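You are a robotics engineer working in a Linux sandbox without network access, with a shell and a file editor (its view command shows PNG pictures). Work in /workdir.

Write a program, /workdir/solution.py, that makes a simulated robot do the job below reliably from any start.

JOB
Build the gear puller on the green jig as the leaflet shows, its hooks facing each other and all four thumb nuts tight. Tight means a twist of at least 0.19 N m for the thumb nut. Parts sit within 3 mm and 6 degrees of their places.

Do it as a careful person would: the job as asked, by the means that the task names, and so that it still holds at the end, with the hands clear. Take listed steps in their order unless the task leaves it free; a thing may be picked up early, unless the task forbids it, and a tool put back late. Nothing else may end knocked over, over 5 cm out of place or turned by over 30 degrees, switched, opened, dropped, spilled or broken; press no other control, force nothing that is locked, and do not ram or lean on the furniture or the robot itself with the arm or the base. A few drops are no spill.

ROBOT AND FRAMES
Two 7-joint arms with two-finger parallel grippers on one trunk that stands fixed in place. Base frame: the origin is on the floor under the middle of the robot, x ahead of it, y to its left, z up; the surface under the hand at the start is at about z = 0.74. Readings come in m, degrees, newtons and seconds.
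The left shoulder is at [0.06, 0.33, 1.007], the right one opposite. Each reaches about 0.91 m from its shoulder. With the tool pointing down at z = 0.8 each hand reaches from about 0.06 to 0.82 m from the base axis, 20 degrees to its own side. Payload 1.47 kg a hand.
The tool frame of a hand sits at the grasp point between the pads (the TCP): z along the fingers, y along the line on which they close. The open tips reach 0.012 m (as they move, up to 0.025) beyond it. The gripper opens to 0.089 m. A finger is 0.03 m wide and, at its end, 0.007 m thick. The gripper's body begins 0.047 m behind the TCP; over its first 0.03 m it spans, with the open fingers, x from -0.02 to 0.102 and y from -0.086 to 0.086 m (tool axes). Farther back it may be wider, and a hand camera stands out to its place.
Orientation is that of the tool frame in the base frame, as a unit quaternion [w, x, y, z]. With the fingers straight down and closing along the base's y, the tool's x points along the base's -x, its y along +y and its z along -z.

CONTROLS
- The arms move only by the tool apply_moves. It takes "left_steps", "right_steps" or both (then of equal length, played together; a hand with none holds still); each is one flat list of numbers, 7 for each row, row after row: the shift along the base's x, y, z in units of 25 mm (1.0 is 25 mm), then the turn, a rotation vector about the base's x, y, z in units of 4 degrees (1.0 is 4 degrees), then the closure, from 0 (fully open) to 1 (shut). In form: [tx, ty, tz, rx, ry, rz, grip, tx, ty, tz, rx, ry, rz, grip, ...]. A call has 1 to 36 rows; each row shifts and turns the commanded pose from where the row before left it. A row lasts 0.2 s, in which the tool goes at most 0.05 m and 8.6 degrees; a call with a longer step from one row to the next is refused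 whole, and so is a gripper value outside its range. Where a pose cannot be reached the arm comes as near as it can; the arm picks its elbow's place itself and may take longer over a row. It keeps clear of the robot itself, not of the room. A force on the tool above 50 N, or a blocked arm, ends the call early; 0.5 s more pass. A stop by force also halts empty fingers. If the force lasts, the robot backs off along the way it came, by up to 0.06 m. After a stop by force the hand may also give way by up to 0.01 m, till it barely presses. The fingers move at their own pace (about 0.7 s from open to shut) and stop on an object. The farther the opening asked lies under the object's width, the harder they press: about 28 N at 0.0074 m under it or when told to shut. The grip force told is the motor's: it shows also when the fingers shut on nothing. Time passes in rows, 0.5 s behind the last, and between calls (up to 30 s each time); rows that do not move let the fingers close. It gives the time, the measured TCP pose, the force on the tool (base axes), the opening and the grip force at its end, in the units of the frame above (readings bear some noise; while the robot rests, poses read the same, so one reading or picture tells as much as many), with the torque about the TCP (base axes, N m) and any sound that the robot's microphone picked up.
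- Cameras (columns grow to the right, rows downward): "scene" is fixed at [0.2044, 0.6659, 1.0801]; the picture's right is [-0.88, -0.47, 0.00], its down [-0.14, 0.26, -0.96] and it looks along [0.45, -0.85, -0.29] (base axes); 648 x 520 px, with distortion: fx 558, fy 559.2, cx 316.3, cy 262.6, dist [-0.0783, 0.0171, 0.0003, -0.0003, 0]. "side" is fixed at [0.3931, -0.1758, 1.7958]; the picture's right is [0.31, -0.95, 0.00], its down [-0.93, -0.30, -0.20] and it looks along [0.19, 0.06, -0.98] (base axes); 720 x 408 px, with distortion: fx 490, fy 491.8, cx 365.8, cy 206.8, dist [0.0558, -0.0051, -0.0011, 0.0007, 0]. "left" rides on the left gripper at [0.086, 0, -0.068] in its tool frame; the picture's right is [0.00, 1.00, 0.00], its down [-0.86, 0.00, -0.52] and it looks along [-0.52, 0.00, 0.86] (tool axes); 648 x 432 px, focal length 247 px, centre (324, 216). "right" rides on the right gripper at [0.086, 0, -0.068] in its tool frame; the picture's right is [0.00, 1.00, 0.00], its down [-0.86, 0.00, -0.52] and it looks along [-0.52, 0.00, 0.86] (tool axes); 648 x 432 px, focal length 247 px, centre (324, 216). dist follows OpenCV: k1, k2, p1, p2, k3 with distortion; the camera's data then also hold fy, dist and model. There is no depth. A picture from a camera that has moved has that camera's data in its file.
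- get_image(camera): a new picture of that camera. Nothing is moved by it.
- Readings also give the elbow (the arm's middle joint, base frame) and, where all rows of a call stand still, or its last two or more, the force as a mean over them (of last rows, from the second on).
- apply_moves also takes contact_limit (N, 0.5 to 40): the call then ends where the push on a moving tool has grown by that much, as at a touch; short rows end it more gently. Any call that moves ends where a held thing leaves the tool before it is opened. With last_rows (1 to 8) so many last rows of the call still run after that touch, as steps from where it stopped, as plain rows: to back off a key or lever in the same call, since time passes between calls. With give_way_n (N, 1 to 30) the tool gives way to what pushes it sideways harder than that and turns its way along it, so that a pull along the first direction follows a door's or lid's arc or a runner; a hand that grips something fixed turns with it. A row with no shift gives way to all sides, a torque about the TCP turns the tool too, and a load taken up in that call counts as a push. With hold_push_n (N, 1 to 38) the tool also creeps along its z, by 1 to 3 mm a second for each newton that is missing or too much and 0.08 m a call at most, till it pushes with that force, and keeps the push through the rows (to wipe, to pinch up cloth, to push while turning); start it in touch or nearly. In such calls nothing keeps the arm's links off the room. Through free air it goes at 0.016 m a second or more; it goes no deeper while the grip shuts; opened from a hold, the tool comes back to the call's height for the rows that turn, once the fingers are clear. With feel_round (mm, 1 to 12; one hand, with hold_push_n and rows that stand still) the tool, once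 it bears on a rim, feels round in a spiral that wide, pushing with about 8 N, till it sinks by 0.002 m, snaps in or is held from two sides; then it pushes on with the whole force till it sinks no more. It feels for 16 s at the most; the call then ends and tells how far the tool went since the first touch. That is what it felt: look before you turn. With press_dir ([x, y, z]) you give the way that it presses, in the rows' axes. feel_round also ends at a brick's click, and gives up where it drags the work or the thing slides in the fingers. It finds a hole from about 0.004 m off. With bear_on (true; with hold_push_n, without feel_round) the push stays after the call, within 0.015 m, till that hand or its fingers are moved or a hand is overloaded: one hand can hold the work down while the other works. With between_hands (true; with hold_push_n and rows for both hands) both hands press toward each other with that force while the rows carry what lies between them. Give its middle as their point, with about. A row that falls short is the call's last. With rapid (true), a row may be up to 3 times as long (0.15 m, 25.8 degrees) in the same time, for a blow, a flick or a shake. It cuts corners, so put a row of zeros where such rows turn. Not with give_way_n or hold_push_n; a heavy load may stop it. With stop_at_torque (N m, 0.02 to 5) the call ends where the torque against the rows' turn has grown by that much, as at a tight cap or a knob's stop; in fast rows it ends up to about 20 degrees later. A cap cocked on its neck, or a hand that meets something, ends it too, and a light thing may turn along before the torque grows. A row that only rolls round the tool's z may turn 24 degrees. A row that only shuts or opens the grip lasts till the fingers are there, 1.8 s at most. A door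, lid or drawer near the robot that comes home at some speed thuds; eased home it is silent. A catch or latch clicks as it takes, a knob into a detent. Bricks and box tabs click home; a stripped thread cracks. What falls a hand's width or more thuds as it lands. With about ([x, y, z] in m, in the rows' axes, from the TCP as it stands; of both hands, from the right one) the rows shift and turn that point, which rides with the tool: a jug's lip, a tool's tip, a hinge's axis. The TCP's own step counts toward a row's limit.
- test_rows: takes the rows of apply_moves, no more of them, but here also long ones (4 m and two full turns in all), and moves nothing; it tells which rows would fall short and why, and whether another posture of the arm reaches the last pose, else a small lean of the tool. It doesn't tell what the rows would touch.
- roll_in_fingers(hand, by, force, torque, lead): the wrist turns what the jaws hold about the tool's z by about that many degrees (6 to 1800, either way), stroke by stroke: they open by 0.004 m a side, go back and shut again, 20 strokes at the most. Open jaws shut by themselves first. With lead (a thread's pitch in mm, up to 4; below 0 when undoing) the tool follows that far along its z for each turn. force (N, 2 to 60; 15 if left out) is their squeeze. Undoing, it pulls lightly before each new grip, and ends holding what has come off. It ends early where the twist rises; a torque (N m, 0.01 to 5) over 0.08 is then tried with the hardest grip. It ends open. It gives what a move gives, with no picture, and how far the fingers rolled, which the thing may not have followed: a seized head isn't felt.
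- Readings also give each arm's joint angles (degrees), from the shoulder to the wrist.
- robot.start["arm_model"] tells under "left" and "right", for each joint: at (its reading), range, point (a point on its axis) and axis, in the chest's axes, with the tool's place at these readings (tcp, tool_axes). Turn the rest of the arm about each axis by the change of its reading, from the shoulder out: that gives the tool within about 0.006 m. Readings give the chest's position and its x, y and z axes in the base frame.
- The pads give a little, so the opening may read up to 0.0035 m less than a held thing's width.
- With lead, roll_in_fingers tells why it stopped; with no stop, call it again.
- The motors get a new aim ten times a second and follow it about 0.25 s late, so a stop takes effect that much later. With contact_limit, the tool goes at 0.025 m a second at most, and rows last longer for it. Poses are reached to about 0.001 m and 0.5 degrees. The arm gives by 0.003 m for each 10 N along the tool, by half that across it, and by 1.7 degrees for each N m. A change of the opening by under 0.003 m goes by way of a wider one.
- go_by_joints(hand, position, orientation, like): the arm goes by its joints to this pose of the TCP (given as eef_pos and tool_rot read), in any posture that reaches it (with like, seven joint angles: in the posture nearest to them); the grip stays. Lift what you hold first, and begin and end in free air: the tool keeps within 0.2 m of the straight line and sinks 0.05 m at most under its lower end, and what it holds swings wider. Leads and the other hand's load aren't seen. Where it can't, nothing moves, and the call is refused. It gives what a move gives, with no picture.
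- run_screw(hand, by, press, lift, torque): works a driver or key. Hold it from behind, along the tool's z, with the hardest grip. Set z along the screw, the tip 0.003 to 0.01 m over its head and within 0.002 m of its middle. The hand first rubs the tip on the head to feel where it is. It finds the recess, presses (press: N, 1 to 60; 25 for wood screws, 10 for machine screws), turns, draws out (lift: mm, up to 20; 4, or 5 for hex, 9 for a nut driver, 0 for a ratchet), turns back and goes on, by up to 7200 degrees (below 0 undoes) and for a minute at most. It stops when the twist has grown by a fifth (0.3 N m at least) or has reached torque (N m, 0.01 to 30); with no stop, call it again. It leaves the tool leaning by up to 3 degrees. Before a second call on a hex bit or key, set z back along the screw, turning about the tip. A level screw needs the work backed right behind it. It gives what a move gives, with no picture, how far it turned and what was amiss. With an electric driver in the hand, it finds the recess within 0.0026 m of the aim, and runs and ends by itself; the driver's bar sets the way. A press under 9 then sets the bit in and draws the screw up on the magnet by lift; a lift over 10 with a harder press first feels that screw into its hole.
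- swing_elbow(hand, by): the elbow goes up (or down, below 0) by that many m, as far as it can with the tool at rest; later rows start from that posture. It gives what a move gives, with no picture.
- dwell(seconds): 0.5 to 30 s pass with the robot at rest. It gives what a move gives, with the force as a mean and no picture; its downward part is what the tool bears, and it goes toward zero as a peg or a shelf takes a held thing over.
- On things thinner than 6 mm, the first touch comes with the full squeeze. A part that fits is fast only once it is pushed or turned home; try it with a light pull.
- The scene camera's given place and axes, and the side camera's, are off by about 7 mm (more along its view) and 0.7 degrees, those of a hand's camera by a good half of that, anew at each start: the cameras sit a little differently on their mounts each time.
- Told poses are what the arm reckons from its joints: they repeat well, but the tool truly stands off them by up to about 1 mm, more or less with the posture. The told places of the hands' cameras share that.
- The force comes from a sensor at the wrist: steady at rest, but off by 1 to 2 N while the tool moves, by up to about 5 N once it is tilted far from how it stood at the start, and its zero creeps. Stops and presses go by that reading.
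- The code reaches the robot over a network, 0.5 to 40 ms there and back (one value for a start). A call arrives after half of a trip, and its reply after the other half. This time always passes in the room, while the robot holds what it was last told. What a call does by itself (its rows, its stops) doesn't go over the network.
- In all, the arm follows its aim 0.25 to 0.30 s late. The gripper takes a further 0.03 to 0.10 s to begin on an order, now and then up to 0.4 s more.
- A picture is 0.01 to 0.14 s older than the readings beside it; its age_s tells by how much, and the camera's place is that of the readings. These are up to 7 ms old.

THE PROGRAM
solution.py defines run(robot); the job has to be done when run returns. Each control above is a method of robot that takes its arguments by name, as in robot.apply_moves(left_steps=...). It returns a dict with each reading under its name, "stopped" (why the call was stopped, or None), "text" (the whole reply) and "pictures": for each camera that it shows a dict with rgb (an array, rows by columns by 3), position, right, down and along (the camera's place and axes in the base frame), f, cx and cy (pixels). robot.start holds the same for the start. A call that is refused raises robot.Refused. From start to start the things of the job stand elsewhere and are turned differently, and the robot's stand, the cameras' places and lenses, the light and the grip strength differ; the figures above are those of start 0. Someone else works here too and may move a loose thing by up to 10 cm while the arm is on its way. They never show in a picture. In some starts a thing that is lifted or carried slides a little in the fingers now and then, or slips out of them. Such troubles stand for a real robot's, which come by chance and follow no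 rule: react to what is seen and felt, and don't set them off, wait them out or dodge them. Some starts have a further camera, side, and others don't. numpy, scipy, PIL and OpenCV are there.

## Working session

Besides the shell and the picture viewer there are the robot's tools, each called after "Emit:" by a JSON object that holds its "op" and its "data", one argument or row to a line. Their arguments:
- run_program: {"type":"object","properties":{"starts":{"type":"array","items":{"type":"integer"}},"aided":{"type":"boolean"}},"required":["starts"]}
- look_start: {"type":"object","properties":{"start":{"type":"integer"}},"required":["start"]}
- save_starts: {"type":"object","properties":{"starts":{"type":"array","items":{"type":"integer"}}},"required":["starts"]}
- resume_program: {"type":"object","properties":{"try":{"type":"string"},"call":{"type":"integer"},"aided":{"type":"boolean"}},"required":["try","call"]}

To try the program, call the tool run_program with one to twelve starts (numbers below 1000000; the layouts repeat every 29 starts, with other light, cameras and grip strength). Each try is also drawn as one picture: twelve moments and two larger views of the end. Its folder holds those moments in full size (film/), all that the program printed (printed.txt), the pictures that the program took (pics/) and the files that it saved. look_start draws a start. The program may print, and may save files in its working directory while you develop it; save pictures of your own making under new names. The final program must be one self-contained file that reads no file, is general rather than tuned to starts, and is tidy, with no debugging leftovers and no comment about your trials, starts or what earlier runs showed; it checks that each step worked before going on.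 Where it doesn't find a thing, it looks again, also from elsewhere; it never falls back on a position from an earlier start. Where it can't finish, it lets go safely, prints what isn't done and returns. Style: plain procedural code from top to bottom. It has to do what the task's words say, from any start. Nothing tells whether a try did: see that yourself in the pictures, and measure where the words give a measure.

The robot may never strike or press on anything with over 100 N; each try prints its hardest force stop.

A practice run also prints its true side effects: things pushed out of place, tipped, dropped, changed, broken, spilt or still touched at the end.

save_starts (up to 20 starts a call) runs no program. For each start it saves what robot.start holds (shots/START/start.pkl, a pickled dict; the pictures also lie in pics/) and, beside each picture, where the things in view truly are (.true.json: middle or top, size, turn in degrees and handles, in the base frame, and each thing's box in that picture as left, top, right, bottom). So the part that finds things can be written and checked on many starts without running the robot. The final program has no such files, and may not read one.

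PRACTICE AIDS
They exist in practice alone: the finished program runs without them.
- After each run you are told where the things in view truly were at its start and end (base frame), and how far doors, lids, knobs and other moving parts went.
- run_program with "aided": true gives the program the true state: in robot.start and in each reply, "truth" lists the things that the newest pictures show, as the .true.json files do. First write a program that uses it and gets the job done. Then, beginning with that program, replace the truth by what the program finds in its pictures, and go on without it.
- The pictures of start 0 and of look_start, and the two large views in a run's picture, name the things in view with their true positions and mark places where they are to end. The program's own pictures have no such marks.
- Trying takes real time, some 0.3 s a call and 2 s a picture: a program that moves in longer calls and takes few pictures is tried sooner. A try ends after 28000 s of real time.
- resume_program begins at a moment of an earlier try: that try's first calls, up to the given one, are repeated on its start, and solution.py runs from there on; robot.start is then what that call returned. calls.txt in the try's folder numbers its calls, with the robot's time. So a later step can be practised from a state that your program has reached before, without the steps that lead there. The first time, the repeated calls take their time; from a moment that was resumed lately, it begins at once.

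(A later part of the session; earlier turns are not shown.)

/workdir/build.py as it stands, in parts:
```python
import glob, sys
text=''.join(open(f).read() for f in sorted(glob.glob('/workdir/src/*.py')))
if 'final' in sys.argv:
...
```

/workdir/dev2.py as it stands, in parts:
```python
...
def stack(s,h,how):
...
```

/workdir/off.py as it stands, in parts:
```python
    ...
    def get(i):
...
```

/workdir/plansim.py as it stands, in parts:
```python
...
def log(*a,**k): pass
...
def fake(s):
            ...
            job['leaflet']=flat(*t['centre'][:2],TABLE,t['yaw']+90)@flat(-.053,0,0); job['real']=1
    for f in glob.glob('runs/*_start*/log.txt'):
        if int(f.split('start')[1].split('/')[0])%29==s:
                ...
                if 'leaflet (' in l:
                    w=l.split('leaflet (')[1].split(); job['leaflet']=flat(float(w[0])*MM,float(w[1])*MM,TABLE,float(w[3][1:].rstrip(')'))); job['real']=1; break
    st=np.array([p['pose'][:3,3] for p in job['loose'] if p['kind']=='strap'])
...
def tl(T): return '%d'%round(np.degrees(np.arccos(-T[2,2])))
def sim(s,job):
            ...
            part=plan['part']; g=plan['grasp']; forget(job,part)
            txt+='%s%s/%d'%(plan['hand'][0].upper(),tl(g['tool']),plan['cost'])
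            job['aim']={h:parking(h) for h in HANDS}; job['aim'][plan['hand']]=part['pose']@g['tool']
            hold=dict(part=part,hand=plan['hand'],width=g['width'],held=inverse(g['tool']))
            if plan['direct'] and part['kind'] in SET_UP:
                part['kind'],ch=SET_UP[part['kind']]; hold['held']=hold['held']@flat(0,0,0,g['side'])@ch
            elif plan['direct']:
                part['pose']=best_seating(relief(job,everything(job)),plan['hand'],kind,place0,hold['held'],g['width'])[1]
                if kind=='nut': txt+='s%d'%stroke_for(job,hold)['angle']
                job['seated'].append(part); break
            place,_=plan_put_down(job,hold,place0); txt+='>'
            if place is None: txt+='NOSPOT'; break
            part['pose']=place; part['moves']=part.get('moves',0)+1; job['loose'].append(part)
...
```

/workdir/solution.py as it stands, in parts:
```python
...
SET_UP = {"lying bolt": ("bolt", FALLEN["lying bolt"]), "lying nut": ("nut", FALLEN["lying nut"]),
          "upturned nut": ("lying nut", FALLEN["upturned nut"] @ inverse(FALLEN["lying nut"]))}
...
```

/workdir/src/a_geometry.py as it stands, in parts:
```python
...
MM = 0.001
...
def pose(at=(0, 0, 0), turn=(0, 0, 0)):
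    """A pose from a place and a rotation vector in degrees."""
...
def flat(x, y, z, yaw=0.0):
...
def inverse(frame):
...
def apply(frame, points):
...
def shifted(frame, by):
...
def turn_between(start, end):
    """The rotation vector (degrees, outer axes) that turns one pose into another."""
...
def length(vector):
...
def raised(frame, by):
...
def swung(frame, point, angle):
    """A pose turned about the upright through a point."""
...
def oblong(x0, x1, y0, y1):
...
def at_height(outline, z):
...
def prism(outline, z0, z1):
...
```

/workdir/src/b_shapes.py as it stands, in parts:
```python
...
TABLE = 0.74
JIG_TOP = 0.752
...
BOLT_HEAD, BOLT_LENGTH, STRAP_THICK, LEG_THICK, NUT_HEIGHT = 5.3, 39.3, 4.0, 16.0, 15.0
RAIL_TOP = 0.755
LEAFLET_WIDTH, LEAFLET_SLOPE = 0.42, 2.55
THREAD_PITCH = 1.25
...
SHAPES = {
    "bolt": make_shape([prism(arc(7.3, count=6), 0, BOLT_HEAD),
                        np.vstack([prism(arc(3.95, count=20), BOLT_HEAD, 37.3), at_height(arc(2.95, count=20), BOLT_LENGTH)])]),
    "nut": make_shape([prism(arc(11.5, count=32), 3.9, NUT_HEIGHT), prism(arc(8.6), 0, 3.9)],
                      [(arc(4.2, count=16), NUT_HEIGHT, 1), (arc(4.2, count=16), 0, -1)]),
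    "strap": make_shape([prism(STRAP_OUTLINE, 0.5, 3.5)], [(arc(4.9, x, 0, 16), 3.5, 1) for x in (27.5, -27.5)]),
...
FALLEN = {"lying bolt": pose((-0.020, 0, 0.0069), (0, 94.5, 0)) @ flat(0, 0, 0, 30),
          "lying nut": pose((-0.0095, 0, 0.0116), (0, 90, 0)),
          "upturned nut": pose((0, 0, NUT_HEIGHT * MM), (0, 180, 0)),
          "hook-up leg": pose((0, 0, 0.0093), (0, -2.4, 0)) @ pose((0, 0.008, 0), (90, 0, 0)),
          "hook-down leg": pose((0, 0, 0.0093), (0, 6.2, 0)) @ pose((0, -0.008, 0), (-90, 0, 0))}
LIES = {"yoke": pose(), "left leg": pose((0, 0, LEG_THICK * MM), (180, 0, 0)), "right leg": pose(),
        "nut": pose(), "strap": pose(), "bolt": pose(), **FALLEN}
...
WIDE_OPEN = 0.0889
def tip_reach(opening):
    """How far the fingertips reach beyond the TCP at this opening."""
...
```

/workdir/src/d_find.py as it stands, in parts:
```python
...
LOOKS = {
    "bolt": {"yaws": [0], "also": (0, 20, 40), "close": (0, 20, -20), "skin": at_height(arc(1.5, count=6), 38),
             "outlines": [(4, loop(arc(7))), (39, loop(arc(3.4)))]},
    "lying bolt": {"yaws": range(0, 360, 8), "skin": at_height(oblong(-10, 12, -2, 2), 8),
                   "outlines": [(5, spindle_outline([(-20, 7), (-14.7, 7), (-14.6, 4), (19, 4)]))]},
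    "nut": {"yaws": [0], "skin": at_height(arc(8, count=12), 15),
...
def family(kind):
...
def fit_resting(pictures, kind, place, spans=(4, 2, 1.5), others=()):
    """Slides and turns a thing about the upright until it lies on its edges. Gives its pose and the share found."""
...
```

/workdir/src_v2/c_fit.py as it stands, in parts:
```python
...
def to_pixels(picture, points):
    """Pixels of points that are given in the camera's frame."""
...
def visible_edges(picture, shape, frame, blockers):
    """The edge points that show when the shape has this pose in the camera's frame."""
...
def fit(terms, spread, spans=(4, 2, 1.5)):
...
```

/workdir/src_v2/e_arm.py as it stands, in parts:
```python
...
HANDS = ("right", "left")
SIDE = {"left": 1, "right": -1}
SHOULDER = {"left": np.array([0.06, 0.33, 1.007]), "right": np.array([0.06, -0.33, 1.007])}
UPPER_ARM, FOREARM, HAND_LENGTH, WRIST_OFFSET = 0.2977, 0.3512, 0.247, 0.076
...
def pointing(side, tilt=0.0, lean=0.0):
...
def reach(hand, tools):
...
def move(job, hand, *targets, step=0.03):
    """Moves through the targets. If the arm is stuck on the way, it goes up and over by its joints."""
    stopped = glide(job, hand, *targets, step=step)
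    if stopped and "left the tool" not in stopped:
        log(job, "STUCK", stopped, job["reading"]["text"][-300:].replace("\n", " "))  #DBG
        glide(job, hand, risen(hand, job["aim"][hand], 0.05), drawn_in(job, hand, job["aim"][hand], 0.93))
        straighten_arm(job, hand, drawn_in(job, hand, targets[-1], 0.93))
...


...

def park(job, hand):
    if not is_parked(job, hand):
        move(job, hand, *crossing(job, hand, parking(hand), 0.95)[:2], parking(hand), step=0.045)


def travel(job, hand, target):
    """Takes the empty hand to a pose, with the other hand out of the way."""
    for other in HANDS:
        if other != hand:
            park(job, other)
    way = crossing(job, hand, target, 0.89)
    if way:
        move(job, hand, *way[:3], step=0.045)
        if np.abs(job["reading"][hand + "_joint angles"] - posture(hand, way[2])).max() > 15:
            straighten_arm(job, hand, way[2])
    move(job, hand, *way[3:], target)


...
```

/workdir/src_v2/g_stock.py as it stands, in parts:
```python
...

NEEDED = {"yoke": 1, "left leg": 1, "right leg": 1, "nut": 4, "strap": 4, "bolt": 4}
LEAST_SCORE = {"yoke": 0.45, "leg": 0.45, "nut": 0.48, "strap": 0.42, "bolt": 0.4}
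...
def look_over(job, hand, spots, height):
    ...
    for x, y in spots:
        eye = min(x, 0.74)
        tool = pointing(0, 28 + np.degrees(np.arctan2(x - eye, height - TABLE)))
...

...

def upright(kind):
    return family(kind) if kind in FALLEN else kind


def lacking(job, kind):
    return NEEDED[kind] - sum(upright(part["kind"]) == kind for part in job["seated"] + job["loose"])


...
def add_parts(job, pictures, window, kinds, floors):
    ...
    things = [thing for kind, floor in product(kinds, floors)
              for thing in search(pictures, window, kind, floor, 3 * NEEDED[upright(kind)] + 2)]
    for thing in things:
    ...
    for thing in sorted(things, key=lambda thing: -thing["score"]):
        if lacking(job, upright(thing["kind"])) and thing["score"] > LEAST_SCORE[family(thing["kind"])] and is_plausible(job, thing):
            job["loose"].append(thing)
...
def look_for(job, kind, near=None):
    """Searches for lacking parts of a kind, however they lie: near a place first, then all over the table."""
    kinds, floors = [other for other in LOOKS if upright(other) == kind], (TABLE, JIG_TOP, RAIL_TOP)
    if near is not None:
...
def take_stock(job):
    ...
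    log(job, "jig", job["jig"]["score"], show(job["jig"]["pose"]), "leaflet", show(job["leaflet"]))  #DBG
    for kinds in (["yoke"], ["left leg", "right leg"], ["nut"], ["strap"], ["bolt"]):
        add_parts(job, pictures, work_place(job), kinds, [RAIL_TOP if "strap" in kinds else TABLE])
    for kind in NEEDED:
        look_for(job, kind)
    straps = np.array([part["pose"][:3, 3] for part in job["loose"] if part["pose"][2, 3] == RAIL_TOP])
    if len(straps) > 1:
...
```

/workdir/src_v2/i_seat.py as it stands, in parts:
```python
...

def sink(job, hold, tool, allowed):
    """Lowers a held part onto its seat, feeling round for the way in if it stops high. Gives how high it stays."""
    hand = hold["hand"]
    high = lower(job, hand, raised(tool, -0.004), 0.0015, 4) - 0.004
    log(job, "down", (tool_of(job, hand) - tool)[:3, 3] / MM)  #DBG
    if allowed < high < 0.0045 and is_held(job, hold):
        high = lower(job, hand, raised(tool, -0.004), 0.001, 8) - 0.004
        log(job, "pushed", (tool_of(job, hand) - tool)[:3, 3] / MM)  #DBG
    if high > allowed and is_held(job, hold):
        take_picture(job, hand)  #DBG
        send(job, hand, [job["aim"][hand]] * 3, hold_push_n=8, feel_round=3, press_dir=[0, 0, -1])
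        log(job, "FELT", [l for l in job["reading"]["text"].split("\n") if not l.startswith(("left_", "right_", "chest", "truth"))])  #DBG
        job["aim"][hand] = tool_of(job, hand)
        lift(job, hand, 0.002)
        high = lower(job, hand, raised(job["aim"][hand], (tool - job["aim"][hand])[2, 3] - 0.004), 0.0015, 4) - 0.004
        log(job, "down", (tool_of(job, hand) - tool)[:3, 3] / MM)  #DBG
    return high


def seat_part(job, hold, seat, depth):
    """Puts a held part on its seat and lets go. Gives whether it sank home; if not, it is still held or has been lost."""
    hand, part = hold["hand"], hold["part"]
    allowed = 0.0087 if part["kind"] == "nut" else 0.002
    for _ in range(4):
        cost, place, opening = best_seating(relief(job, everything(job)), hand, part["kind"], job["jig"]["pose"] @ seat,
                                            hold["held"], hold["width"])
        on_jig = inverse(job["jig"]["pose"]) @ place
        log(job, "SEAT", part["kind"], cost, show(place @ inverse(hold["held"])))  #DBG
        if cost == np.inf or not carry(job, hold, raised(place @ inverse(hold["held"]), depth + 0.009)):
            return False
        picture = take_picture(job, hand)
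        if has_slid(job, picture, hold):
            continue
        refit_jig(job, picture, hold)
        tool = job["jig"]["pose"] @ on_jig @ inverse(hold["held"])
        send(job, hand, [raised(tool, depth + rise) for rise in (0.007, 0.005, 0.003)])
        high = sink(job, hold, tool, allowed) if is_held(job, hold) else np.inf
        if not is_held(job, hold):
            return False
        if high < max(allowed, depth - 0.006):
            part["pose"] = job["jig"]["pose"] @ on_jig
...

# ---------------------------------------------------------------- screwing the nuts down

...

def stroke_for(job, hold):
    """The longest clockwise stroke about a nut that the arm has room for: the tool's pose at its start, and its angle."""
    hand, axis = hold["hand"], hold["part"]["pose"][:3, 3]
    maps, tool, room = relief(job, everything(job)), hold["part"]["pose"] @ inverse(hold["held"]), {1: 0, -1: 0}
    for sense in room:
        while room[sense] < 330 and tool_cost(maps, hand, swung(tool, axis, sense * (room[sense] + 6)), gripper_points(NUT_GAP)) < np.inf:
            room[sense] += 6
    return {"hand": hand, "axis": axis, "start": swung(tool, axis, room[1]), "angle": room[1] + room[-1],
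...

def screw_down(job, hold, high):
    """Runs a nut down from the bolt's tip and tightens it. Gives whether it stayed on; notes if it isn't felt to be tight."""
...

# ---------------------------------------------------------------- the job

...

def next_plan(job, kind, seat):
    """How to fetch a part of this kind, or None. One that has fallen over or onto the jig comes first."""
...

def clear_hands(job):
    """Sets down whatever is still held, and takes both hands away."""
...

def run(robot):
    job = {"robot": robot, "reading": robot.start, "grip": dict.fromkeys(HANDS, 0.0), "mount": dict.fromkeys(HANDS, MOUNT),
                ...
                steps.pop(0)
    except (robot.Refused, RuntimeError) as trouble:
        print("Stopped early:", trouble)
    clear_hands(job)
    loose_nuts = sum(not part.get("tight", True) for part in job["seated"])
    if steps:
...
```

```bash
cd /workdir && cat > src/f_plan.py <<'E'


# ---------------------------------------------------------------- choosing grasps

MAP_CORNER, MAP_SIZE = np.array([0.1, -0.75]), (1000, 1500)
MARGINS = (1, 2, 4)
SYMMETRY = {"bolt": 60, "nut": 15, "strap": 180}


def everything(job):
    return [job["jig"]] + job["fixtures"] + job["seated"] + job["loose"]


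def box_points(x, y, z, spacing):
    """Points over the faces of a box that is given by its three ranges in mm."""
    axes = [np.linspace(low, high, int(np.ceil(abs(high - low) / spacing)) + 1) for low, high in (x, y, z)]
    points = np.stack(np.meshgrid(*axes), axis=-1).reshape(-1, 3)
    return points[(points == [x[0], y[0], z[0]]).any(axis=1) | (points == [x[1], y[1], z[1]]).any(axis=1)] * MM


@lru_cache(None)
def gripper_points(opening, width):
    """Points over a gripper that stands at this opening, with its tips as far out as they come on a part of this width."""
    pad, tip = opening / 2 / MM, tip_reach(width) / MM
    finger = np.vstack([box_points((-15.5, 15.5), (pad, pad + 7), (tip - 36, tip), 7),
                        box_points((-8, 8), (pad + 8, pad + 14.5), (tip - 36, tip - 14), 9),
                        box_points((-17, 17), (pad, pad + 34), (-50, tip - 44), 18)])
    return np.vstack([finger, finger * [1, -1, 1], box_points((-42, 112), (-45, 45), (-100, -48), 30)])


def relief(job):
    """Maps in mm cells of how high things stand, grown sideways by each of the margins."""
    heights = np.full(MAP_SIZE, TABLE - MM, np.float32)
    tops = [apply(thing["pose"], piece) for thing in everything(job) for piece in SHAPES[thing["kind"]]["pieces"]]
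    for rise in np.arange(0, 0.3, 0.005):
        band = oblong(rise / LEAFLET_SLOPE - 0.009, 0.16, -LEAFLET_WIDTH / 2 - 0.007, LEAFLET_WIDTH / 2 + 0.007)
        tops.append(apply(job["leaflet"], at_height(band, rise + 0.005)))
    for top in sorted(tops, key=lambda corners: corners[:, 2].max()):
        cells = ((top[:, :2] - MAP_CORNER) / MM * 16)[:, ::-1].astype(np.int32)
        cv2.fillConvexPoly(heights, cv2.convexHull(cells), float(top[:, 2].max()), shift=4)
    return [cv2.dilate(heights, cv2.getStructuringElement(cv2.MORPH_ELLIPSE, (2 * m + 1, 2 * m + 1))) for m in MARGINS]


def crowding(maps, tool, points):
    """The cost of how near the points of a tool come to things: 0 with room to spare, infinite in collision."""
    points = apply(tool, points)
    cells = tuple(np.clip(((points[:, :2] - MAP_CORNER) / MM).round().astype(int), 0, np.array(MAP_SIZE) - 1).T)
    for heights, cost in zip(maps[::-1], (0, 4, 14)):
        if (points[:, 2] > heights[cells]).all():
            return cost
    return np.inf


def grasps_at(use, site, sides, width, touch, lows, tilts, slides=(0,), leans=(0,), cost=0.0):
    """Grasps round a site of a part (all in mm and degrees, in the part's frame).

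    Their use is to "seat" the part, to "turn" it over, or only to "move" it to a better place. The pads should
    cover the patch touch = (half its length, lowest z, highest z). A low is the height of the lowest fingertip;
    a slide moves the fingers towards the camera's side.
    """
    half, bottom, top = touch
    patch = np.array([[x, 0, z] for x in np.linspace(-half, half, 7) for z in np.linspace(bottom, top, 7)])
    tip, grasps = tip_reach(width * MM) / MM, []
    corners = prism(oblong(-15.5, 15.5, -width / 2 - 7, width / 2 + 7), tip, tip)
    for low, tilt, slide, lean in product(lows, tilts, slides, leans):
        tool = shifted(pointing(0, tilt, lean), (slide, 0, (bottom + top) / 2))
        tool = shifted(tool, tool[:3, 2] * (low - apply(tool, corners)[:, 2].min()) / tool[2, 2])
        x, _, z = apply(inverse(tool), patch).T
        covered = ((np.abs(x) < 15) & (z < tip - 0.3) & (z > tip - 36)).mean()
        if covered > 0.12:
            tool[:3, 3] *= MM
            price = cost + 0.25 * abs(tilt) + 2.0 * abs(lean) + 0.4 * abs(slide) + 15 * (1 - covered)
            grasps += [{"tool": flat(site[0] * MM, site[1] * MM, 0, side) @ tool, "width": width * MM, "cost": price,
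                        "low": low * MM, "side": side, "use": "move" if lean else use} for side in sides]
    return grasps


ALL_ROUND, LENGTHWISE, CROSSWISE = range(0, 360, 15), (0, 180), (90, 270)
LEANS = (0, 4, -4, 8, -8, 16, -16, 24, -24)
LEG_GRASPS = [grasp for use, x, width, cost in (("seat", -41, 15, 0), ("seat", -34, 15.5, 2), ("turn", -24, 16, 8),
                                                ("seat", -52, 14, 4), ("move", -63, 13, 12)) for side in LENGTHWISE
              for grasp in grasps_at(use, (x, 0), [side], width, (14, 1, 15), (2, 12.6), range(0, 43, 6), (0,), LEANS, cost + side / 60)]
EDGEWISE_LEG_GRASPS = [grasp for use, x in (("turn", -24), ("move", -41), ("move", -60))
                       for grasp in grasps_at(use, (x, 0), LENGTHWISE, 16, (14, 3, 16), (2,), range(0, 43, 6), (0,), LEANS[:5])]
GRASPS = {
    "bolt": grasps_at("seat", (0, 0), ALL_ROUND, 8, (0, 24, 37), (21,), (0, 6, 12), (0, 5, -5))
    + grasps_at("seat", (0, 0), ALL_ROUND, 8, (0, 22, 37), (16,), range(18, 43, 6), (0, 5, -5))
    + grasps_at("move", (0, 0), ALL_ROUND, 8, (0, 22, 37), (16,), (48, 54), (0, -6)),
    "nut": grasps_at("seat", (0, 0), ALL_ROUND, 23.5, (0, 4.5, 14.5), (3.5,), (0,))
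    + grasps_at("seat", (0, 0), ALL_ROUND, 23.5, (0, 4.5, 14.5), (2.5,), (12,), cost=45)
    + grasps_at("move", (0, 0), ALL_ROUND, 23.5, (0, 4.5, 14.5), (1.5,), range(0, 49, 6), (0, 5, 9, -5, -9)),
    "strap": grasps_at("seat", (0, 0), LENGTHWISE, 20, (14, 0.7, 3.3), (0.2,), (0, 2, 4))
    + grasps_at("move", (0, 0), CROSSWISE, 75, (4, -2, 6), (-4, -8, -12), range(0, 49, 6), (0, 6), cost=10)
    + grasps_at("move", (0, 0), CROSSWISE, 75, (4, -2, 6), (0.2,), range(0, 37, 6), (0, 6, 11), cost=25),
    "yoke": grasps_at("seat", (0, 0), LENGTHWISE, 84, (3, 1, 15), (1.5,), range(0, 43, 6), (0, 6))
    + [grasp for x, side in product((31, -31), LENGTHWISE)
       for grasp in grasps_at("move", (x, 0), [side], 11, (14, 7, 9), (1.5,), range(0, 37, 6), (0,), LEANS[:7], 10)]
    + [grasp for y, side in ((-23, 90), (-28, 90), (23, 270), (28, 270))
       for grasp in grasps_at("move", (0, y), [side], 22.5, (14, 1, 15), (2,), range(0, 49, 6), (0,), LEANS[:5], abs(y) - 15)],
    "left leg": LEG_GRASPS,
    "right leg": LEG_GRASPS,
    "hook-up leg": EDGEWISE_LEG_GRASPS,
    "hook-down leg": EDGEWISE_LEG_GRASPS,
    "lying bolt": grasps_at("turn", (6, 0), [0], 8, (10, 4.5, 5.5), (1,), [-32], [-9.5])
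    + grasps_at("move", (4, 0), LENGTHWISE, 8, (12, 4.5, 5.5), (1,), range(0, 43, 6), (0,), LEANS[:7]),
    "lying nut": grasps_at("turn", (0, 0), [0], 23.5, (5, 11, 12), (1,), [-32], [2])
    + grasps_at("move", (0, 0), LENGTHWISE, 23.5, (5, 11, 12), (2,), range(0, 43, 6), (0,), LEANS),
    "upturned nut": grasps_at("turn", (0, 0), ALL_ROUND, 23.5, (0, 0.5, 10.5), (1,), [-32], [-5])
    + grasps_at("move", (0, 0), ALL_ROUND, 23.5, (0, 0.5, 10.5), (1.5,), range(0, 43, 6), (0, 5, -5)),
}
TAKING_OVER = grasps_at("move", (-62, 0), LENGTHWISE, 13, (14, 1, 15), (-2,), [0])
MEETING_PLACE = (0.45, 0, 0.92)


def tool_cost(maps, hand, tool, points):
    """The cost of working at this tool pose, from the arm's reach and the room round the fingers."""
    spare, roll = reach(hand, np.array([tool, raised(tool, 0.055)]))
    if spare.min() < 0.002 or spare.max() > 0.36 or np.abs(roll).max() > 162:
        return np.inf
    return crowding(maps, tool, points) + max(0.0, 0.012 - spare.min()) * 300 + abs(roll[0]) / 90


def best_gap(maps, hand, tool, width):
    """The cost of a tool pose with the fingers apart for a part of this width, and the opening that suits it."""
    wide, narrow = (min(width + more, WIDE_OPEN) for more in (0.012, 0.005))
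    cost = tool_cost(maps, hand, tool, gripper_points(wide, width))
    if cost < 4:
        return cost, wide
    return min((cost, wide), (tool_cost(maps, hand, tool, gripper_points(narrow, width)) + 3, narrow))


def best_seating(maps, hand, kind, seat, held, width):
    """The cheapest of the like ways to put a held part on its seat: cost, the part's pose, opening to let go."""
    ways = []
    for turn in range(0, 360, SYMMETRY.get(kind, 360)):
        place = seat @ flat(0, 0, 0, turn)
        cost, opening = best_gap(maps, hand, place @ inverse(held), width)
        ways.append((cost, turn, place, opening))
    cost, _, place, opening = min(ways, key=lambda way: way[:2])
    return cost, place, opening


def meeting(hand, held):
    """The poses of the giving and the taking tool at which a held leg can change hands the right way up, or None."""
    for yaw, roll, grasp in product(LENGTHWISE, (45, -45, 90, -90), TAKING_OVER):
        leg = flat(*MEETING_PLACE, yaw) @ pose(turn=(roll, 0, 0)) @ pose((0.043, 0, -LEG_THICK / 2 * MM))
        tools = leg @ inverse(held), leg @ grasp["tool"]
        if all(tool[0, 0] > 0.5 and tool[2, 2] < 0.15 and tool[1, 2] * side < -0.5 for tool, side in zip(tools, (SIDE[hand], -SIDE[hand]))):
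            return tools
    return None


def grasp_prices(maps, kind, wanted, seat):
    """The costs, by (hand, number of grasp), of the grasps that seat a part or turn it towards the wanted kind."""
    prices = {}
    for hand, (number, grasp) in product(HANDS, enumerate(GRASPS[kind])):
        if grasp["use"] == ("seat" if kind == wanted else "turn"):
            held, cost = inverse(grasp["tool"]), 0
            if kind == wanted:
                cost = best_seating(maps, hand, kind, seat, held, grasp["width"])[0]
            elif family(kind) == "leg" and not meeting(hand, held @ LIES[kind] @ inverse(LIES[wanted])):
                cost = np.inf
            if cost < np.inf:
                prices[hand, number] = cost + grasp["cost"]
    return prices


def best_grasp(maps, part, prices):
    """The cheapest grasp on a part, given their prices. Grasps like those that have failed on it cost more."""
    best, grasps = {"cost": np.inf}, GRASPS[part["kind"]]
    for (hand, number), price in sorted(prices.items(), key=lambda item: item[1]):
        if price >= best["cost"]:
            break
        grasp = grasps[number]
        tool = part["pose"] @ grasp["tool"]
        cost, opening = best_gap(maps, hand, tool, grasp["width"])
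        cost += 12 * sum(length(turn_between(tool, failed)) < 10 for failed in part.get("failed", []))
        if price + cost < best["cost"]:
            best = {"cost": price + cost, "hand": hand, "grasp": grasp, "opening": opening, "part": part}
    return best


def plan_fetch(job, parts, wanted, seat):
    """Which of these like parts to take next and how: directly if that is good, or else by way of the table."""
    maps, kind = relief(job), parts[0]["kind"]
    direct = {key: price + 3 * is_parked(job, key[0]) for key, price in grasp_prices(maps, kind, wanted, seat).items()}
    by_table = {(hand, number): grasp["cost"] + 25 + min(direct.values(), default=np.inf) + 3 * is_parked(job, hand)
                for hand, (number, grasp) in product(HANDS, enumerate(GRASPS[kind]))}
    plans = [{**best_grasp(maps, part, offer), "direct": offer is direct} for part in parts for offer in (direct, by_table)]
    return min(plans, key=lambda plan: plan["cost"] + (10 * plan["part"].get("moves", 0) if "part" in plan and not plan["direct"] else 0))


def tool_to_leave(hold, place):
    """The tool's pose that leaves a held part at a place on the table, a little above it if the fingers reach lower."""
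    tool = place @ inverse(hold["held"])
    return raised(tool, max(0.0, TABLE + 0.2 * MM - apply(tool, gripper_points(hold["width"], hold["width"]))[:, 2].min()))


def plan_put_down(job, hold, wanted, seat):
    """A free place on the table where a held part can be left and then taken well, and the opening to let go of it."""
    part, hand, jig = hold["part"], hold["hand"], job["jig"]["pose"]
    maps, corners = relief(job), SHAPES[part["kind"]]["corners"]
    prices = grasp_prices(maps, part["kind"], wanted, seat)
    taken = np.vstack([apply(thing["pose"], SHAPES[thing["kind"]]["points"][::5]) for thing in everything(job)])[:, :2]
    middle = (corners.max(axis=0) + corners.min(axis=0)) / 2 * [1, 1, 0]
    room = np.linalg.norm(corners[:, :2] - middle[:2], axis=1).max() + 0.04
    spots = [jig[:2, 3] + (x, y) for x in np.arange(-0.24, 0.05, 0.02) for y in np.arange(-0.28, 0.29, 0.02) if max(-x, abs(y)) > 0.11]
    spots.sort(key=lambda spot: max(0.0, room - np.linalg.norm(taken - spot, axis=1).min()) * 10 + length(spot - jig[:2, 3]))
    best = (np.inf, part["pose"], hold["width"] + 0.005)
    for rank, (x, y) in enumerate(spots[:200:4]):
        if best[0] < 2 * rank + min(prices.values(), default=0) + 4:
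            break
        for yaw in range(0, 360, 30):
            place = flat(x, y, TABLE, yaw) @ pose(-middle)
            cost, opening = best_gap(maps, hand, tool_to_leave(hold, place), hold["width"])
            cost += 2 * rank + length(turn_between(job["aim"][hand] @ hold["held"], place)) / 90
            if cost < best[0]:
                cost += min(best_grasp(maps, {"kind": part["kind"], "pose": place}, prices)["cost"], 200)
                best = min(best, (cost, place, opening), key=lambda item: item[0])
    return best[1:]
E
python3 - <<'E'
def sub(f,a,b,n=1):
    s=open('/workdir/src/'+f).read(); assert s.count(a)>=1,(f,a); assert n==0 or s.count(a)==n,(f,a,s.count(a)); open('/workdir/src/'+f,'w').write(s.replace(a,b))
f='e_arm.py'
sub(f,'''    """Moves through the targets. If the arm is stuck on the way, it goes up and over by its joints."""''','''    """Moves through the targets; stuck on the way, the arm goes up and over by its joints. Gives whether it got there."""''')
sub(f,'''        if stopped and "left the tool" not in stopped:
            raise RuntimeError(f"the {hand} arm didn't get to its place: {stopped}")
''','''    return not stopped
''')
sub(f,'''def park(job, hand):
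    if not is_parked(job, hand):
        move(job, hand, *crossing(job, hand, parking(hand), 0.95)[:2], parking(hand), step=0.045)
''','''def park(job, hand):
    return is_parked(job, hand) or move(job, hand, *crossing(job, hand, parking(hand), 0.95)[:2], parking(hand), step=0.045)
''')
sub(f,'''    """Takes the empty hand to a pose, with the other hand out of the way."""
    for other in HANDS:
        if other != hand:
            park(job, other)
    way = crossing(job, hand, target, 0.89)
    if way:
        move(job, hand, *way[:3], step=0.045)
        if np.abs(job["reading"][hand + "_joint angles"] - posture(hand, way[2])).max() > 15:
            straighten_arm(job, hand, way[2])
    move(job, hand, *way[3:], target)
''','''    """Takes the empty hand to a pose, with the other hand out of the way. Gives whether it got there."""
    way = crossing(job, hand, target, 0.89)
    if not park(job, OTHER_HAND[hand]) or (way and not move(job, hand, *way[:3], step=0.045)):
        return False
    if way and np.abs(job["reading"][hand + "_joint angles"] - posture(hand, way[2])).max() > 15:
        straighten_arm(job, hand, way[2])
    return move(job, hand, *way[3:], target)
''')
sub(f,'''SIDE = {"left": 1, "right": -1}
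''','''SIDE, OTHER_HAND = {"left": 1, "right": -1}, {"left": "right", "right": "left"}
''')
f='g_stock.py'
sub(f,'''NEEDED = {"yoke": 1, "left leg": 1, "right leg": 1, "nut": 4, "strap": 4, "bolt": 4}''','''NEEDED = {"yoke": 1, "leg": 2, "nut": 4, "strap": 4, "bolt": 4}''')
sub(f,'eye = min(x, 0.74)','eye = np.clip(x, 0.42, 0.74)')
sub(f,'''def upright(kind):
    return family(kind) if kind in FALLEN else kind


def lacking(job, kind):
    return NEEDED[kind] - sum(upright(part["kind"]) == kind for part in job["seated"] + job["loose"])
''','''def lacking(job, kind):
    return NEEDED[family(kind)] - sum(family(part["kind"]) == family(kind) for part in job["seated"] + job["loose"])
''')
sub(f,'3 * NEEDED[upright(kind)] + 2','3 * NEEDED[family(kind)] + 2')
sub(f,'lacking(job, upright(thing["kind"]))','lacking(job, thing["kind"])')
sub(f,'[other for other in LOOKS if upright(other) == kind]','[other for other in LIES if family(other) == family(kind)]')
sub(f,'''    for kinds in (["yoke"], ["left leg", "right leg"], ["nut"], ["strap"], ["bolt"]):
        add_parts(job, pictures, work_place(job), kinds, [RAIL_TOP if "strap" in kinds else TABLE])
    for kind in NEEDED:
        look_for(job, kind)
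''','''    for name in NEEDED:
        kinds = [kind for kind in LIES if family(kind) == name and kind not in FALLEN]
        add_parts(job, pictures, work_place(job), kinds, [RAIL_TOP if name == "strap" else TABLE])
    for name in NEEDED:
        look_for(job, name)
''')
E
cat > src/h_handle.py <<'E'


# ---------------------------------------------------------------- picking up, turning over and putting down

# What a fallen part becomes when the tool tips it by a quarter turn.
TIPPED = {"lying bolt": "bolt", "lying nut": "nut", "upturned nut": "lying nut"}


def neighbours(job, thing):
    return [(SHAPES[other["kind"]], other["pose"]) for other in everything(job)
            if other is not thing and length(middle_of(other) - middle_of(thing)) < 0.15]


def forget(job, part):
    job["loose"] = [other for other in job["loose"] if other is not part]


def check_place(job, picture, part):
    """Fits a loose part anew. Gives whether it lies as was thought; if it isn't there at all, it is searched for."""
    old, others = dict(part), neighbours(job, part)
    fits = [(*fit_resting([picture], kind, old["pose"] @ flat(0, 0, 0, more), (7, 4, 2, 1.5), others), kind)
            for kind in LIES if family(kind) == family(old["kind"]) for more in LOOKS[kind].get("close", [0])]
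    place, found, kind = max(fits, key=lambda item: item[1] + 0.06 * (item[2] == old["kind"]))
    log(job, "check", kind, found, [round(float(item[1]), 2) for item in fits], show(place), "was", old["kind"], show(old["pose"]), view=(kind, place))  #DBG
    if found < 0.34:
        forget(job, part)
        job["mistakes"].append(part)
        look_for(job, kind, middle_of(part)[:2])
        return False
    part.update(kind=kind, pose=place)
    return kind == old["kind"] and length(middle_of(part) - middle_of(old)) < 4 * MM


def is_held(job, hold):
    return opening_of(job, hold["hand"]) > hold["width"] - 5 * MM


def has_slid(job, picture, hold):
    """Looks whether the held part has slid or turned between the pads, and if so takes note of its new pose."""
    pads, kind = pose((0, 0, tip_reach(hold["width"]) - 0.006)), hold["part"]["kind"]

    def fit_from(start, spread, spans):
        def moved(values):
            return pads @ pose(start[:3] + values[:3], start[3:] + values[3:]) @ inverse(pads) @ hold["held"]

        term = (picture, SHAPES[kind], lambda v: inverse(picture["mount"]) @ moved(v), [picture["fingers"]])
        values, found, _ = fit([term], spread, spans)
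        return moved(values), found[0]

    _, before = fit_from(np.zeros(6), (0.3 * MM, 0.2 * MM, 0.3 * MM, 0.4, 0.4, 0.4), (2, 1.5))
    held, found = max((fit_from(np.array([0, 0, drop * MM, 0, pitch, 0]), (3 * MM, 0.4 * MM, 3 * MM, 2, 6, 2), (7, 4, 2, 1.5))
                       for drop, pitch in product((0, 6), (0, 12, -12))), key=lambda item: item[1])
    shown = visible_edges(picture, SHAPES[kind], inverse(picture["mount"]) @ held, [picture["fingers"]])
    new, old = (to_pixels(picture, apply(inverse(picture["mount"]) @ frame, SHAPES[kind]["points"][shown])) for frame in (held, hold["held"]))
    shift = np.percentile(np.linalg.norm(new - old, axis=1), 75) if len(shown) else 0
    slid = shift > 4 and found > max(0.33, before * (2 if kind in ("bolt", "nut") else 1.35))
    log(job, "SLID" if slid else "held", kind, before, found, shift, show(held), "was", show(hold["held"]), "op", opening_of(job, hold["hand"]) / MM, view=(kind, picture["tool"] @ held))  #DBG
    if slid:
        hold["held"] = held
    return slid


def let_go(job, hand, opening, rise=0.04):
    work_fingers(job, hand, opening)
    lift(job, hand, rise)


def grip_at(job, hand, tool, grasp):
    """Lowers the open fingers to a grasp, feeling for the floor if they have to come near it, and shuts them."""
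    feel_floor = 0 < grasp["low"] < MM
    if lower(job, hand, raised(tool, 0.004 * feel_floor), 0.005, 5) > 2 * MM:
        return False
    if feel_floor:
        floor = lower(job, hand, raised(tool, -0.005), 0.0007, 2) - 0.005
        log(job, "touch", floor / MM)  #DBG
        send(job, hand, [raised(tool, np.clip(floor, -0.002, 0.002) + 0.0008)])
    work_fingers(job, hand, 0)
    return -2.5 * MM < opening_of(job, hand) - grasp["width"] < (2.5 if grasp["use"] == "seat" else 5) * MM


def pick(job, plan):
    """Takes a part as planned and lifts it. Gives the hold, or None if the fingers didn't get it."""
    part, hand, grasp = plan["part"], plan["hand"], plan["grasp"]
    planned, hover = part["pose"] @ grasp["tool"], max(0.04, TABLE + 0.056 - part["pose"][2, 3] - max(grasp["low"], 0))
    log(job, "PICK", part["kind"], hand, plan["direct"], plan["cost"], show(planned), plan["opening"], grasp["low"])  #DBG
    set_opening(job, hand, max(plan["opening"], 0.06))
    if not travel(job, hand, raised(planned, hover)):
        part.setdefault("failed", []).append(planned)
        return None
    if not check_place(job, take_picture(job, hand), part):
        return None
    tool = part["pose"] @ grasp["tool"]
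    if part["kind"] == "bolt":
        tool = swung(tool, part["pose"][:3, 3], turn_between(tool, planned)[2])
    work_fingers(job, hand, plan["opening"])
    if not grip_at(job, hand, tool, grasp):
        log(job, "MISSED", opening_of(job, hand))  #DBG
        let_go(job, hand, plan["opening"], hover)
        part.setdefault("failed", []).append(planned)
        return None
    forget(job, part)
    x, _, z = (inverse(tool_of(job, hand)) @ tool)[:3, 3]
    sag = 2 * length((apply(tool, (0, 0, tip_reach(grasp["width"]) - 0.008)) - middle_of(part))[:2])
    lift(job, hand, hover)
    return {"part": dict(part), "hand": hand, "width": grasp["width"], "sag": sag,
            "held": pose((x, 0, z)) @ inverse(tool) @ part["pose"]}


def carry(job, hold, target):
    """Takes a held part over everything on the table until the tool is at the target. Gives whether it got there."""
    hand, corners = hold["hand"], SHAPES[hold["part"]["kind"]]["corners"]
    hanging = max(tool[2, 3] - apply(tool @ hold["held"], corners)[:, 2].min() for tool in (job["aim"][hand], target))
    way = crossing(job, hand, target, TABLE + 0.06 + hanging + hold["sag"])
    return is_held(job, hold) and move(job, hand, *way, target) and is_held(job, hold)


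def put_down(job, hold, wanted, seat):
    """Leaves a held part on the table where it is easy to take again. Gives whether it got there."""
    hand, part = hold["hand"], hold["part"]
    place, opening = plan_put_down(job, hold, wanted, seat)
    tool = tool_to_leave(hold, place)
    log(job, "PUT DOWN", part["kind"], show(place), show(tool))  #DBG
    if not carry(job, hold, raised(tool, 0.03)):
        return False
    if lower(job, hand, raised(tool, 0.006), 0.004, 6) < 2 * MM and is_held(job, hold):
        lower(job, hand, raised(tool, -0.005), 0.001, 3)
    log(job, "touch", (tool_of(job, hand) - tool)[2, 3] / MM)  #DBG
    let_go(job, hand, opening)
    job["loose"].append({"kind": part["kind"], "pose": place, "moves": part.get("moves", 0) + 1})
    return True


def hand_over(job, hold, wanted):
    """Turns a held leg to the wanted side by passing it to the other hand. If that hand misses it, the hold stays."""
    held = hold["held"] @ LIES[hold["part"]["kind"]] @ inverse(LIES[wanted])
    giver, taker, tools = hold["hand"], OTHER_HAND[hold["hand"]], meeting(hold["hand"], held)
    if not tools or not carry(job, hold, tools[0]):
        return
    back, width = pose((0, 0, -0.06)), TAKING_OVER[0]["width"]
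    set_opening(job, taker, width + 0.018)
    if move(job, taker, tools[1] @ back) and not glide(job, taker, tools[1], step=0.01):
        work_fingers(job, taker, 0)
        log(job, "TAKEN", opening_of(job, taker))  #DBG
        if abs(opening_of(job, taker) - width) < 4 * MM:
            hold.update(hand=taker, width=width, held=inverse(tools[1]) @ tools[0] @ held)
            hold["part"]["kind"] = wanted
    free = OTHER_HAND[hold["hand"]]
    work_fingers(job, free, width + 0.018)
    glide(job, free, job["aim"][free] @ back, step=0.015)
    park(job, free)


def turn_over(job, hold, wanted, side):
    """Brings a held part nearer to lying as the wanted kind does."""
    part = hold["part"]
    if part["kind"] in TIPPED:
        hold["held"] = hold["held"] @ flat(0, 0, 0, side) @ LIES[part["kind"]] @ inverse(LIES[TIPPED[part["kind"]]])
        part["kind"] = TIPPED[part["kind"]]
    else:
        hand_over(job, hold, wanted)
E
python3 - <<'E'
def sub(f,a,b,n=1):
    s=open('/workdir/src/'+f).read(); assert s.count(a)>=1,(f,a); assert n==0 or s.count(a)==n,(f,a,s.count(a)); open('/workdir/src/'+f,'w').write(s.replace(a,b))
f='i_seat.py'
s=open('/workdir/src/'+f).read()
a=s.index('def sink(job'); b=s.index('# ---------------------------------------------------------------- screwing')
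s=s[:a]+'''def sink(job, hold, tool, allowed):
    """Lowers a held part onto its seat, feeling round for the way in if it stops high. Gives how high it stays."""
    hand = hold["hand"]
    high = lower(job, hand, raised(tool, -0.004), 0.0015, 4) - 0.004
    log(job, "down", (tool_of(job, hand) - tool)[:3, 3] / MM)  #DBG
    if high > allowed and is_held(job, hold):
        send(job, hand, [job["aim"][hand]] * 3, hold_push_n=8, feel_round=2 if high < 0.0045 else 3, press_dir=[0, 0, -1])
        log(job, "FELT", [l for l in job["reading"]["text"].split("\\n") if not l.startswith(("left_", "right_", "chest", "truth"))])  #DBG
        job["aim"][hand] = tool_of(job, hand)
        lift(job, hand, 0.002)
        high = lower(job, hand, raised(job["aim"][hand], (tool - job["aim"][hand])[2, 3] - 0.004), 0.0015, 4) - 0.004
        log(job, "down", (tool_of(job, hand) - tool)[:3, 3] / MM)  #DBG
    return high


def looks_seated(job, hand, part):
    """Whether a part that has been let go of is seen on its seat, from where the hand is or else from elsewhere."""
    for away in (None, (-0.04, 0), (0, 0.05 * SIDE[hand])):
        picture = take_picture(job, hand) if away is None else look_over(job, hand, [middle_of(part)[:2] + away], 0.97)[0]
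        place, found = fit_resting([picture], part["kind"], part["pose"], others=neighbours(job, part))
        log(job, "seated", part["kind"], found, show(inverse(part["pose"]) @ place), view=(part["kind"], place))  #DBG
        if found > 0.34 and length(middle_of({**part, "pose": place}) - middle_of(part)) < 3 * MM:
            return True
    return False


def seat_part(job, hold, seat, depth):
    """Puts a held part on its seat and lets go. Gives whether it is there; if not, it is still held or has been lost."""
    hand, part = hold["hand"], hold["part"]
    allowed = 0.0087 if part["kind"] == "nut" else 0.002
    for _ in range(4):
        cost, place, opening = best_seating(relief(job), hand, part["kind"], job["jig"]["pose"] @ seat, hold["held"], hold["width"])
        on_jig = inverse(job["jig"]["pose"]) @ place
        log(job, "SEAT", part["kind"], cost, show(place @ inverse(hold["held"])))  #DBG
        if cost == np.inf or not carry(job, hold, raised(place @ inverse(hold["held"]), depth + 0.009)):
            return False
        picture = take_picture(job, hand)
        if has_slid(job, picture, hold):
            continue
        refit_jig(job, picture, hold)
        tool = job["jig"]["pose"] @ on_jig @ inverse(hold["held"])
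        send(job, hand, [raised(tool, depth + rise) for rise in (0.007, 0.005, 0.003)])
        high = sink(job, hold, tool, allowed) if is_held(job, hold) else np.inf
        if not is_held(job, hold):
            return False
        if high < max(allowed, depth - 0.006):
            part = {**part, "pose": job["jig"]["pose"] @ on_jig}
            if part["kind"] == "nut":
                part["tight"] = screw_down(job, hold, part["pose"], high)
            let_go(job, hand, opening)
            hold["width"] = np.inf
            if looks_seated(job, hand, part):
                job["seated"].append(part)
                return True
            return False
        lift(job, hand, depth + 0.009 - high)
        if part["kind"] == "bolt":
            hold["held"] = hold["held"] @ flat(0, 0, 0, 20)
    return False


'''+s[b:]
s=s.replace('''def stroke_for(job, hold):''','def stroke_for(job, hold, place):')
s=s.replace('''    hand, axis = hold["hand"], hold["part"]["pose"][:3, 3]
    maps, tool, room = relief(job, everything(job)), hold["part"]["pose"] @ inverse(hold["held"]), {1: 0, -1: 0}
    for sense in room:
        while room[sense] < 330 and tool_cost(maps, hand, swung(tool, axis, sense * (room[sense] + 6)), gripper_points(NUT_GAP)) < np.inf:
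''','''    hand, axis, points = hold["hand"], place[:3, 3], gripper_points(NUT_GAP, hold["width"])
    maps, tool, room = relief(job), place @ inverse(hold["held"]), {1: 0, -1: 0}
    for sense in room:
        while room[sense] < 330 and tool_cost(maps, hand, swung(tool, axis, sense * (room[sense] + 6)), points) < np.inf:
''')
a=s.index('def screw_down'); b=s.index('# ---------------------------------------------------------------- the job')
s=s[:a]+'''def screw_down(job, hold, place, high):
    """Runs a nut down from the bolt's tip and tightens it. Gives whether it is felt to be tight."""
    stroke, tight = {**stroke_for(job, hold, place), "high": high}, False
    log(job, "STROKE", stroke["angle"], stroke["pace"])  #DBG
    for _ in range(60):
        resists = twist(job, stroke, stroke["angle"], stroke["pace"], THREAD_PITCH * MM, stop_at_torque=RESISTING)
        if not is_held(job, hold):
            return False
        log(job, "stroke", resists, stroke["high"] / MM, nut_truth(job, stroke))  #DBG
        if (resists and stroke["high"] < 0.003) or stroke["high"] < -0.005:
            break
        regrip(job, stroke, 0)
    end = min(stroke["angle"], 150)
    for number, goal in enumerate((TIGHT, FIRM, FIRM, TIGHT, FIRM, TIGHT)):
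        if number < 3 or not tight:
            preload = regrip(job, stroke, max(end - 48, 0))
            tight |= twist(job, stroke, end, 3, stop_at_torque=round(goal - min(preload, 0.1), 3))
            log(job, "tighten", goal, preload, "torque" in (job["reading"]["stopped"] or ""), nut_truth(job, stroke))  #DBG
    return tight


'''+s[b:]
a=s.index('def next_plan'); b=s.index('def clear_hands')
s=s[:a]+'''def next_plan(job, wanted, seat):
    """How to fetch a part for this step, or None. One that has fallen over or onto the jig comes first."""
    parts = [part for part in job["loose"] if family(part["kind"]) == family(wanted)]
    astray = [[part] for part in parts if part["kind"] in FALLEN or part["pose"][2, 3] == JIG_TOP]
    ready = [part for part in parts if part["kind"] == wanted]
    for group in astray + ([ready] if ready else [[part] for part in parts]):
        plan = plan_fetch(job, group, wanted, seat)
        if plan["cost"] < np.inf:
            return plan
    return None


def do_step(job, wanted, seat, depth):
    """Fetches a part and seats it, with as many tries as are sensible. Gives whether it is seated."""
    for _ in range(14):
        place = job["jig"]["pose"] @ seat
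        plan = next_plan(job, wanted, place)
        if not plan and lacking(job, wanted):
            look_for(job, wanted)
            plan = next_plan(job, wanted, place)
        if not plan:
            return False
        hold = pick(job, plan)
        if not hold:
            continue
        if plan["direct"] and hold["part"]["kind"] != wanted:
            turn_over(job, hold, wanted, plan["grasp"]["side"])
        elif plan["direct"] and seat_part(job, hold, seat, depth):
            return True
        if not (is_held(job, hold) and put_down(job, hold, wanted, place)):
            log(job, "LOST", wanted)  #DBG
            where = job["aim"][hold["hand"]][:2, 3]
            release(job, hold["hand"])
            look_for(job, wanted, where)
    return False


def release(job, hand):
    """Sets down whatever the shut fingers still hold, right where they are, and opens them."""
    job["aim"][hand] = tool_of(job, hand)
    if job["grip"][hand] == 1:
        if opening_of(job, hand) > 3 * MM:
            lower(job, hand, raised(job["aim"][hand], TABLE - job["aim"][hand][2, 3]), 0.003, 4)
        let_go(job, hand, opening_of(job, hand) + 0.008, 0.02)


'''+s[b:]
a=s.index('def clear_hands'); b=s.index('def run(robot)')
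s=s[:a]+s[b:]
s=s.replace('''    except (robot.Refused, RuntimeError) as trouble:
        print("Stopped early:", trouble)
    clear_hands(job)
''','''    except robot.Refused as refusal:
        print("Stopped early:", refusal)
    for hand in HANDS:
        release(job, hand)
        park(job, hand)
''')
open('/workdir/src/'+f,'w').write(s)
p=open('/workdir/plansim.py').read()
p=p.replace("job['leaflet']=flat(float(w[0])*MM,float(w[1])*MM,TABLE,float(w[3][1:].rstrip(')')))","job['leaflet']=flat(float(w[0])*MM,float(w[1])*MM,TABLE,float(w[3][1:].rstrip(')')))@flat(0,{0:-.0174,2:.005,21:.004,23:.004,25:.004,6:.013,8:-.0056}.get(s,0)*('runs/01'+'0' in f),0)")
p=p.replace("if plan['direct'] and part['kind'] in SET_UP:\n                part['kind'],ch=SET_UP[part['kind']]; hold['held']=hold['held']@flat(0,0,0,g['side'])@ch","""if plan['direct'] and part['kind'] in TIPPED:
                turn_over(job,hold,kind,g['side']); txt+='T'
            elif plan['direct'] and part['kind']!=kind:
                held=hold['held']@LIES[part['kind']]@inverse(LIES[kind]); A,B=meeting(hold['hand'],held); h=OTHER_HAND[hold['hand']]
                hold.update(hand=h,width=.013,held=inverse(B)@A@held); part['kind']=kind; job['aim'][h]=B; txt+='H'""")
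p=p.replace("relief(job,everything(job))","relief(job)").replace("stroke_for(job,hold)","stroke_for(job,hold,part['pose'])").replace("plan_put_down(job,hold,place0)","plan_put_down(job,hold,kind,place0)")
p=p.replace("if place is None:","if place is part['pose']:").replace("tl(g['tool']),plan['cost'])","tl(g['tool'])+('w' if g['width']>.07 else '')+('l%d'%(g['low']*1000) if kind=='strap' and g['width']>.07 else ''),plan['cost'])")
p=p.replace("for f in glob.glob('runs/*_start*/log.txt'):","for f in sorted(glob.glob('runs/*_start*/log.txt')):")
open('/workdir/plansim.py','w').write(p)
E
python3 build.py && (python3 plansim.py $(seq 0 14) > ps1.txt 2>&1 &) ; python3 plansim.py $(seq 15 28) > ps2.txt 2>&1; sleep 12; cat ps1.txt ps2.txt | sed -E 's/ [bsnl][LR]0\/[0-9](s318)?\b//g' | cut -c1-200
```

```text
1538 lines
0 * 5s yL30/55>R0w/11 lR12/8 sL0/28>R0/3
1 * 6s bL24/9 yL0w/8 lR18/17 sL12wl-8/38>L0/1 nR18/34>R0/0s318
2 * 6s bL42/16 yL6w/9 nR6/26>R0/0s318
3  5s bL30/10 yL6/51>R0w/9 sL0/29>R0/3
4  6s bR6/1 sL0/28>R0/4 yR0/43>R0w/8 sL0/28>R0/3 nR12/32>R0/0s318 nR18/33>R0/0s318
5  5s bL6/1 bL24/6 yL12w/12 nR24/36>R0/0s318
6 * 6s bL18/7 sL2/6 sL0/28>R0/3 yR0w/7 lR7/48>R0/3 sL2/10 sL24wl-8/45>R0/3 nR12/30>R0/0s318 nR24/35>R0/0s318
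7  6s bL6/1 bR6/4 yL0w/6 nL24/34>L0/1s318 nR18/37>R0/0s318
8 * 5s yL12w/13 lR12/8 sL12wl-8/39>R0/3
9  6s bR24/6 yL0/41>L0w/9 lR0/16 nR0/27>R0/0s318 nR12/32>R0/0s318
10  5s bR18/8 yL12w/12
11  6s bL30/10 yL0w/6 nL0/11s318 nL12/36>L0/0s318
12 * 6s yL0w/7 lR0/16 lR6/5 nR0/17s318 nR6/27>R0/0s318
13  5s bR6/3 sL0/28>R0/3 yR0w/6 lR12/9 sL6wl-8/39>R0/3
14  5s bL18/4 bL24/6 yL0w/7 sL6wl-8/37>R0/3
15 * 6s bR6/1 yL0w/7 lL6/14 nR30/39>R0/0s318
16  6s yL0w/6 lL6/7 nR0/28>L0/3s318 nR6/26>R0/0s318
17  5s bL6/2 bR18/4 sL2/6 yL0w/9 lR18/16 sL2/10
18 * 6s bR24/8 bL24/9 sL0/28>R0/3 yR6w/9 lR0/32>R0/3 sL0/28>R0/3 nR6/28>R0/0s318
19 * 5s bL6/1 yL0w/16 lL0/15 lR30/22
20  5s yL0w/7
21 * 5s bL18/4 yR6w/14 lR4/39>R0/2 sL24wl-12/41>L0/1 nR0/14s318
22 * 4s yR0w/7
23 * 7s bL54/49>L0/0 yL0w/7
24  5s bL6/1 yL0w/7 nR12/30>R0/0s318
25 * 6s bR6/6 bR18/4 bL6/4 bL18/4 sL0/35>R2/10 sL0/28>R0/5 yR36w/25 sL0/37>R4/12 sL12wl-8/41>R0/3 nR12/50s120 nR12/50s162 nR12/32>R0/0s318
26  6s bL24/6 yR0w/7 sL0/29>R0/3 nR0/28>R0/0s318 nR12/30>R0/0s318
27  5s bR6/4 bR36/11 yL0w/6 lR6/8
28 * 6s bL6/1 bL24/9 yL0w/7 lR6/8 nR18/34>R0/0s318
```

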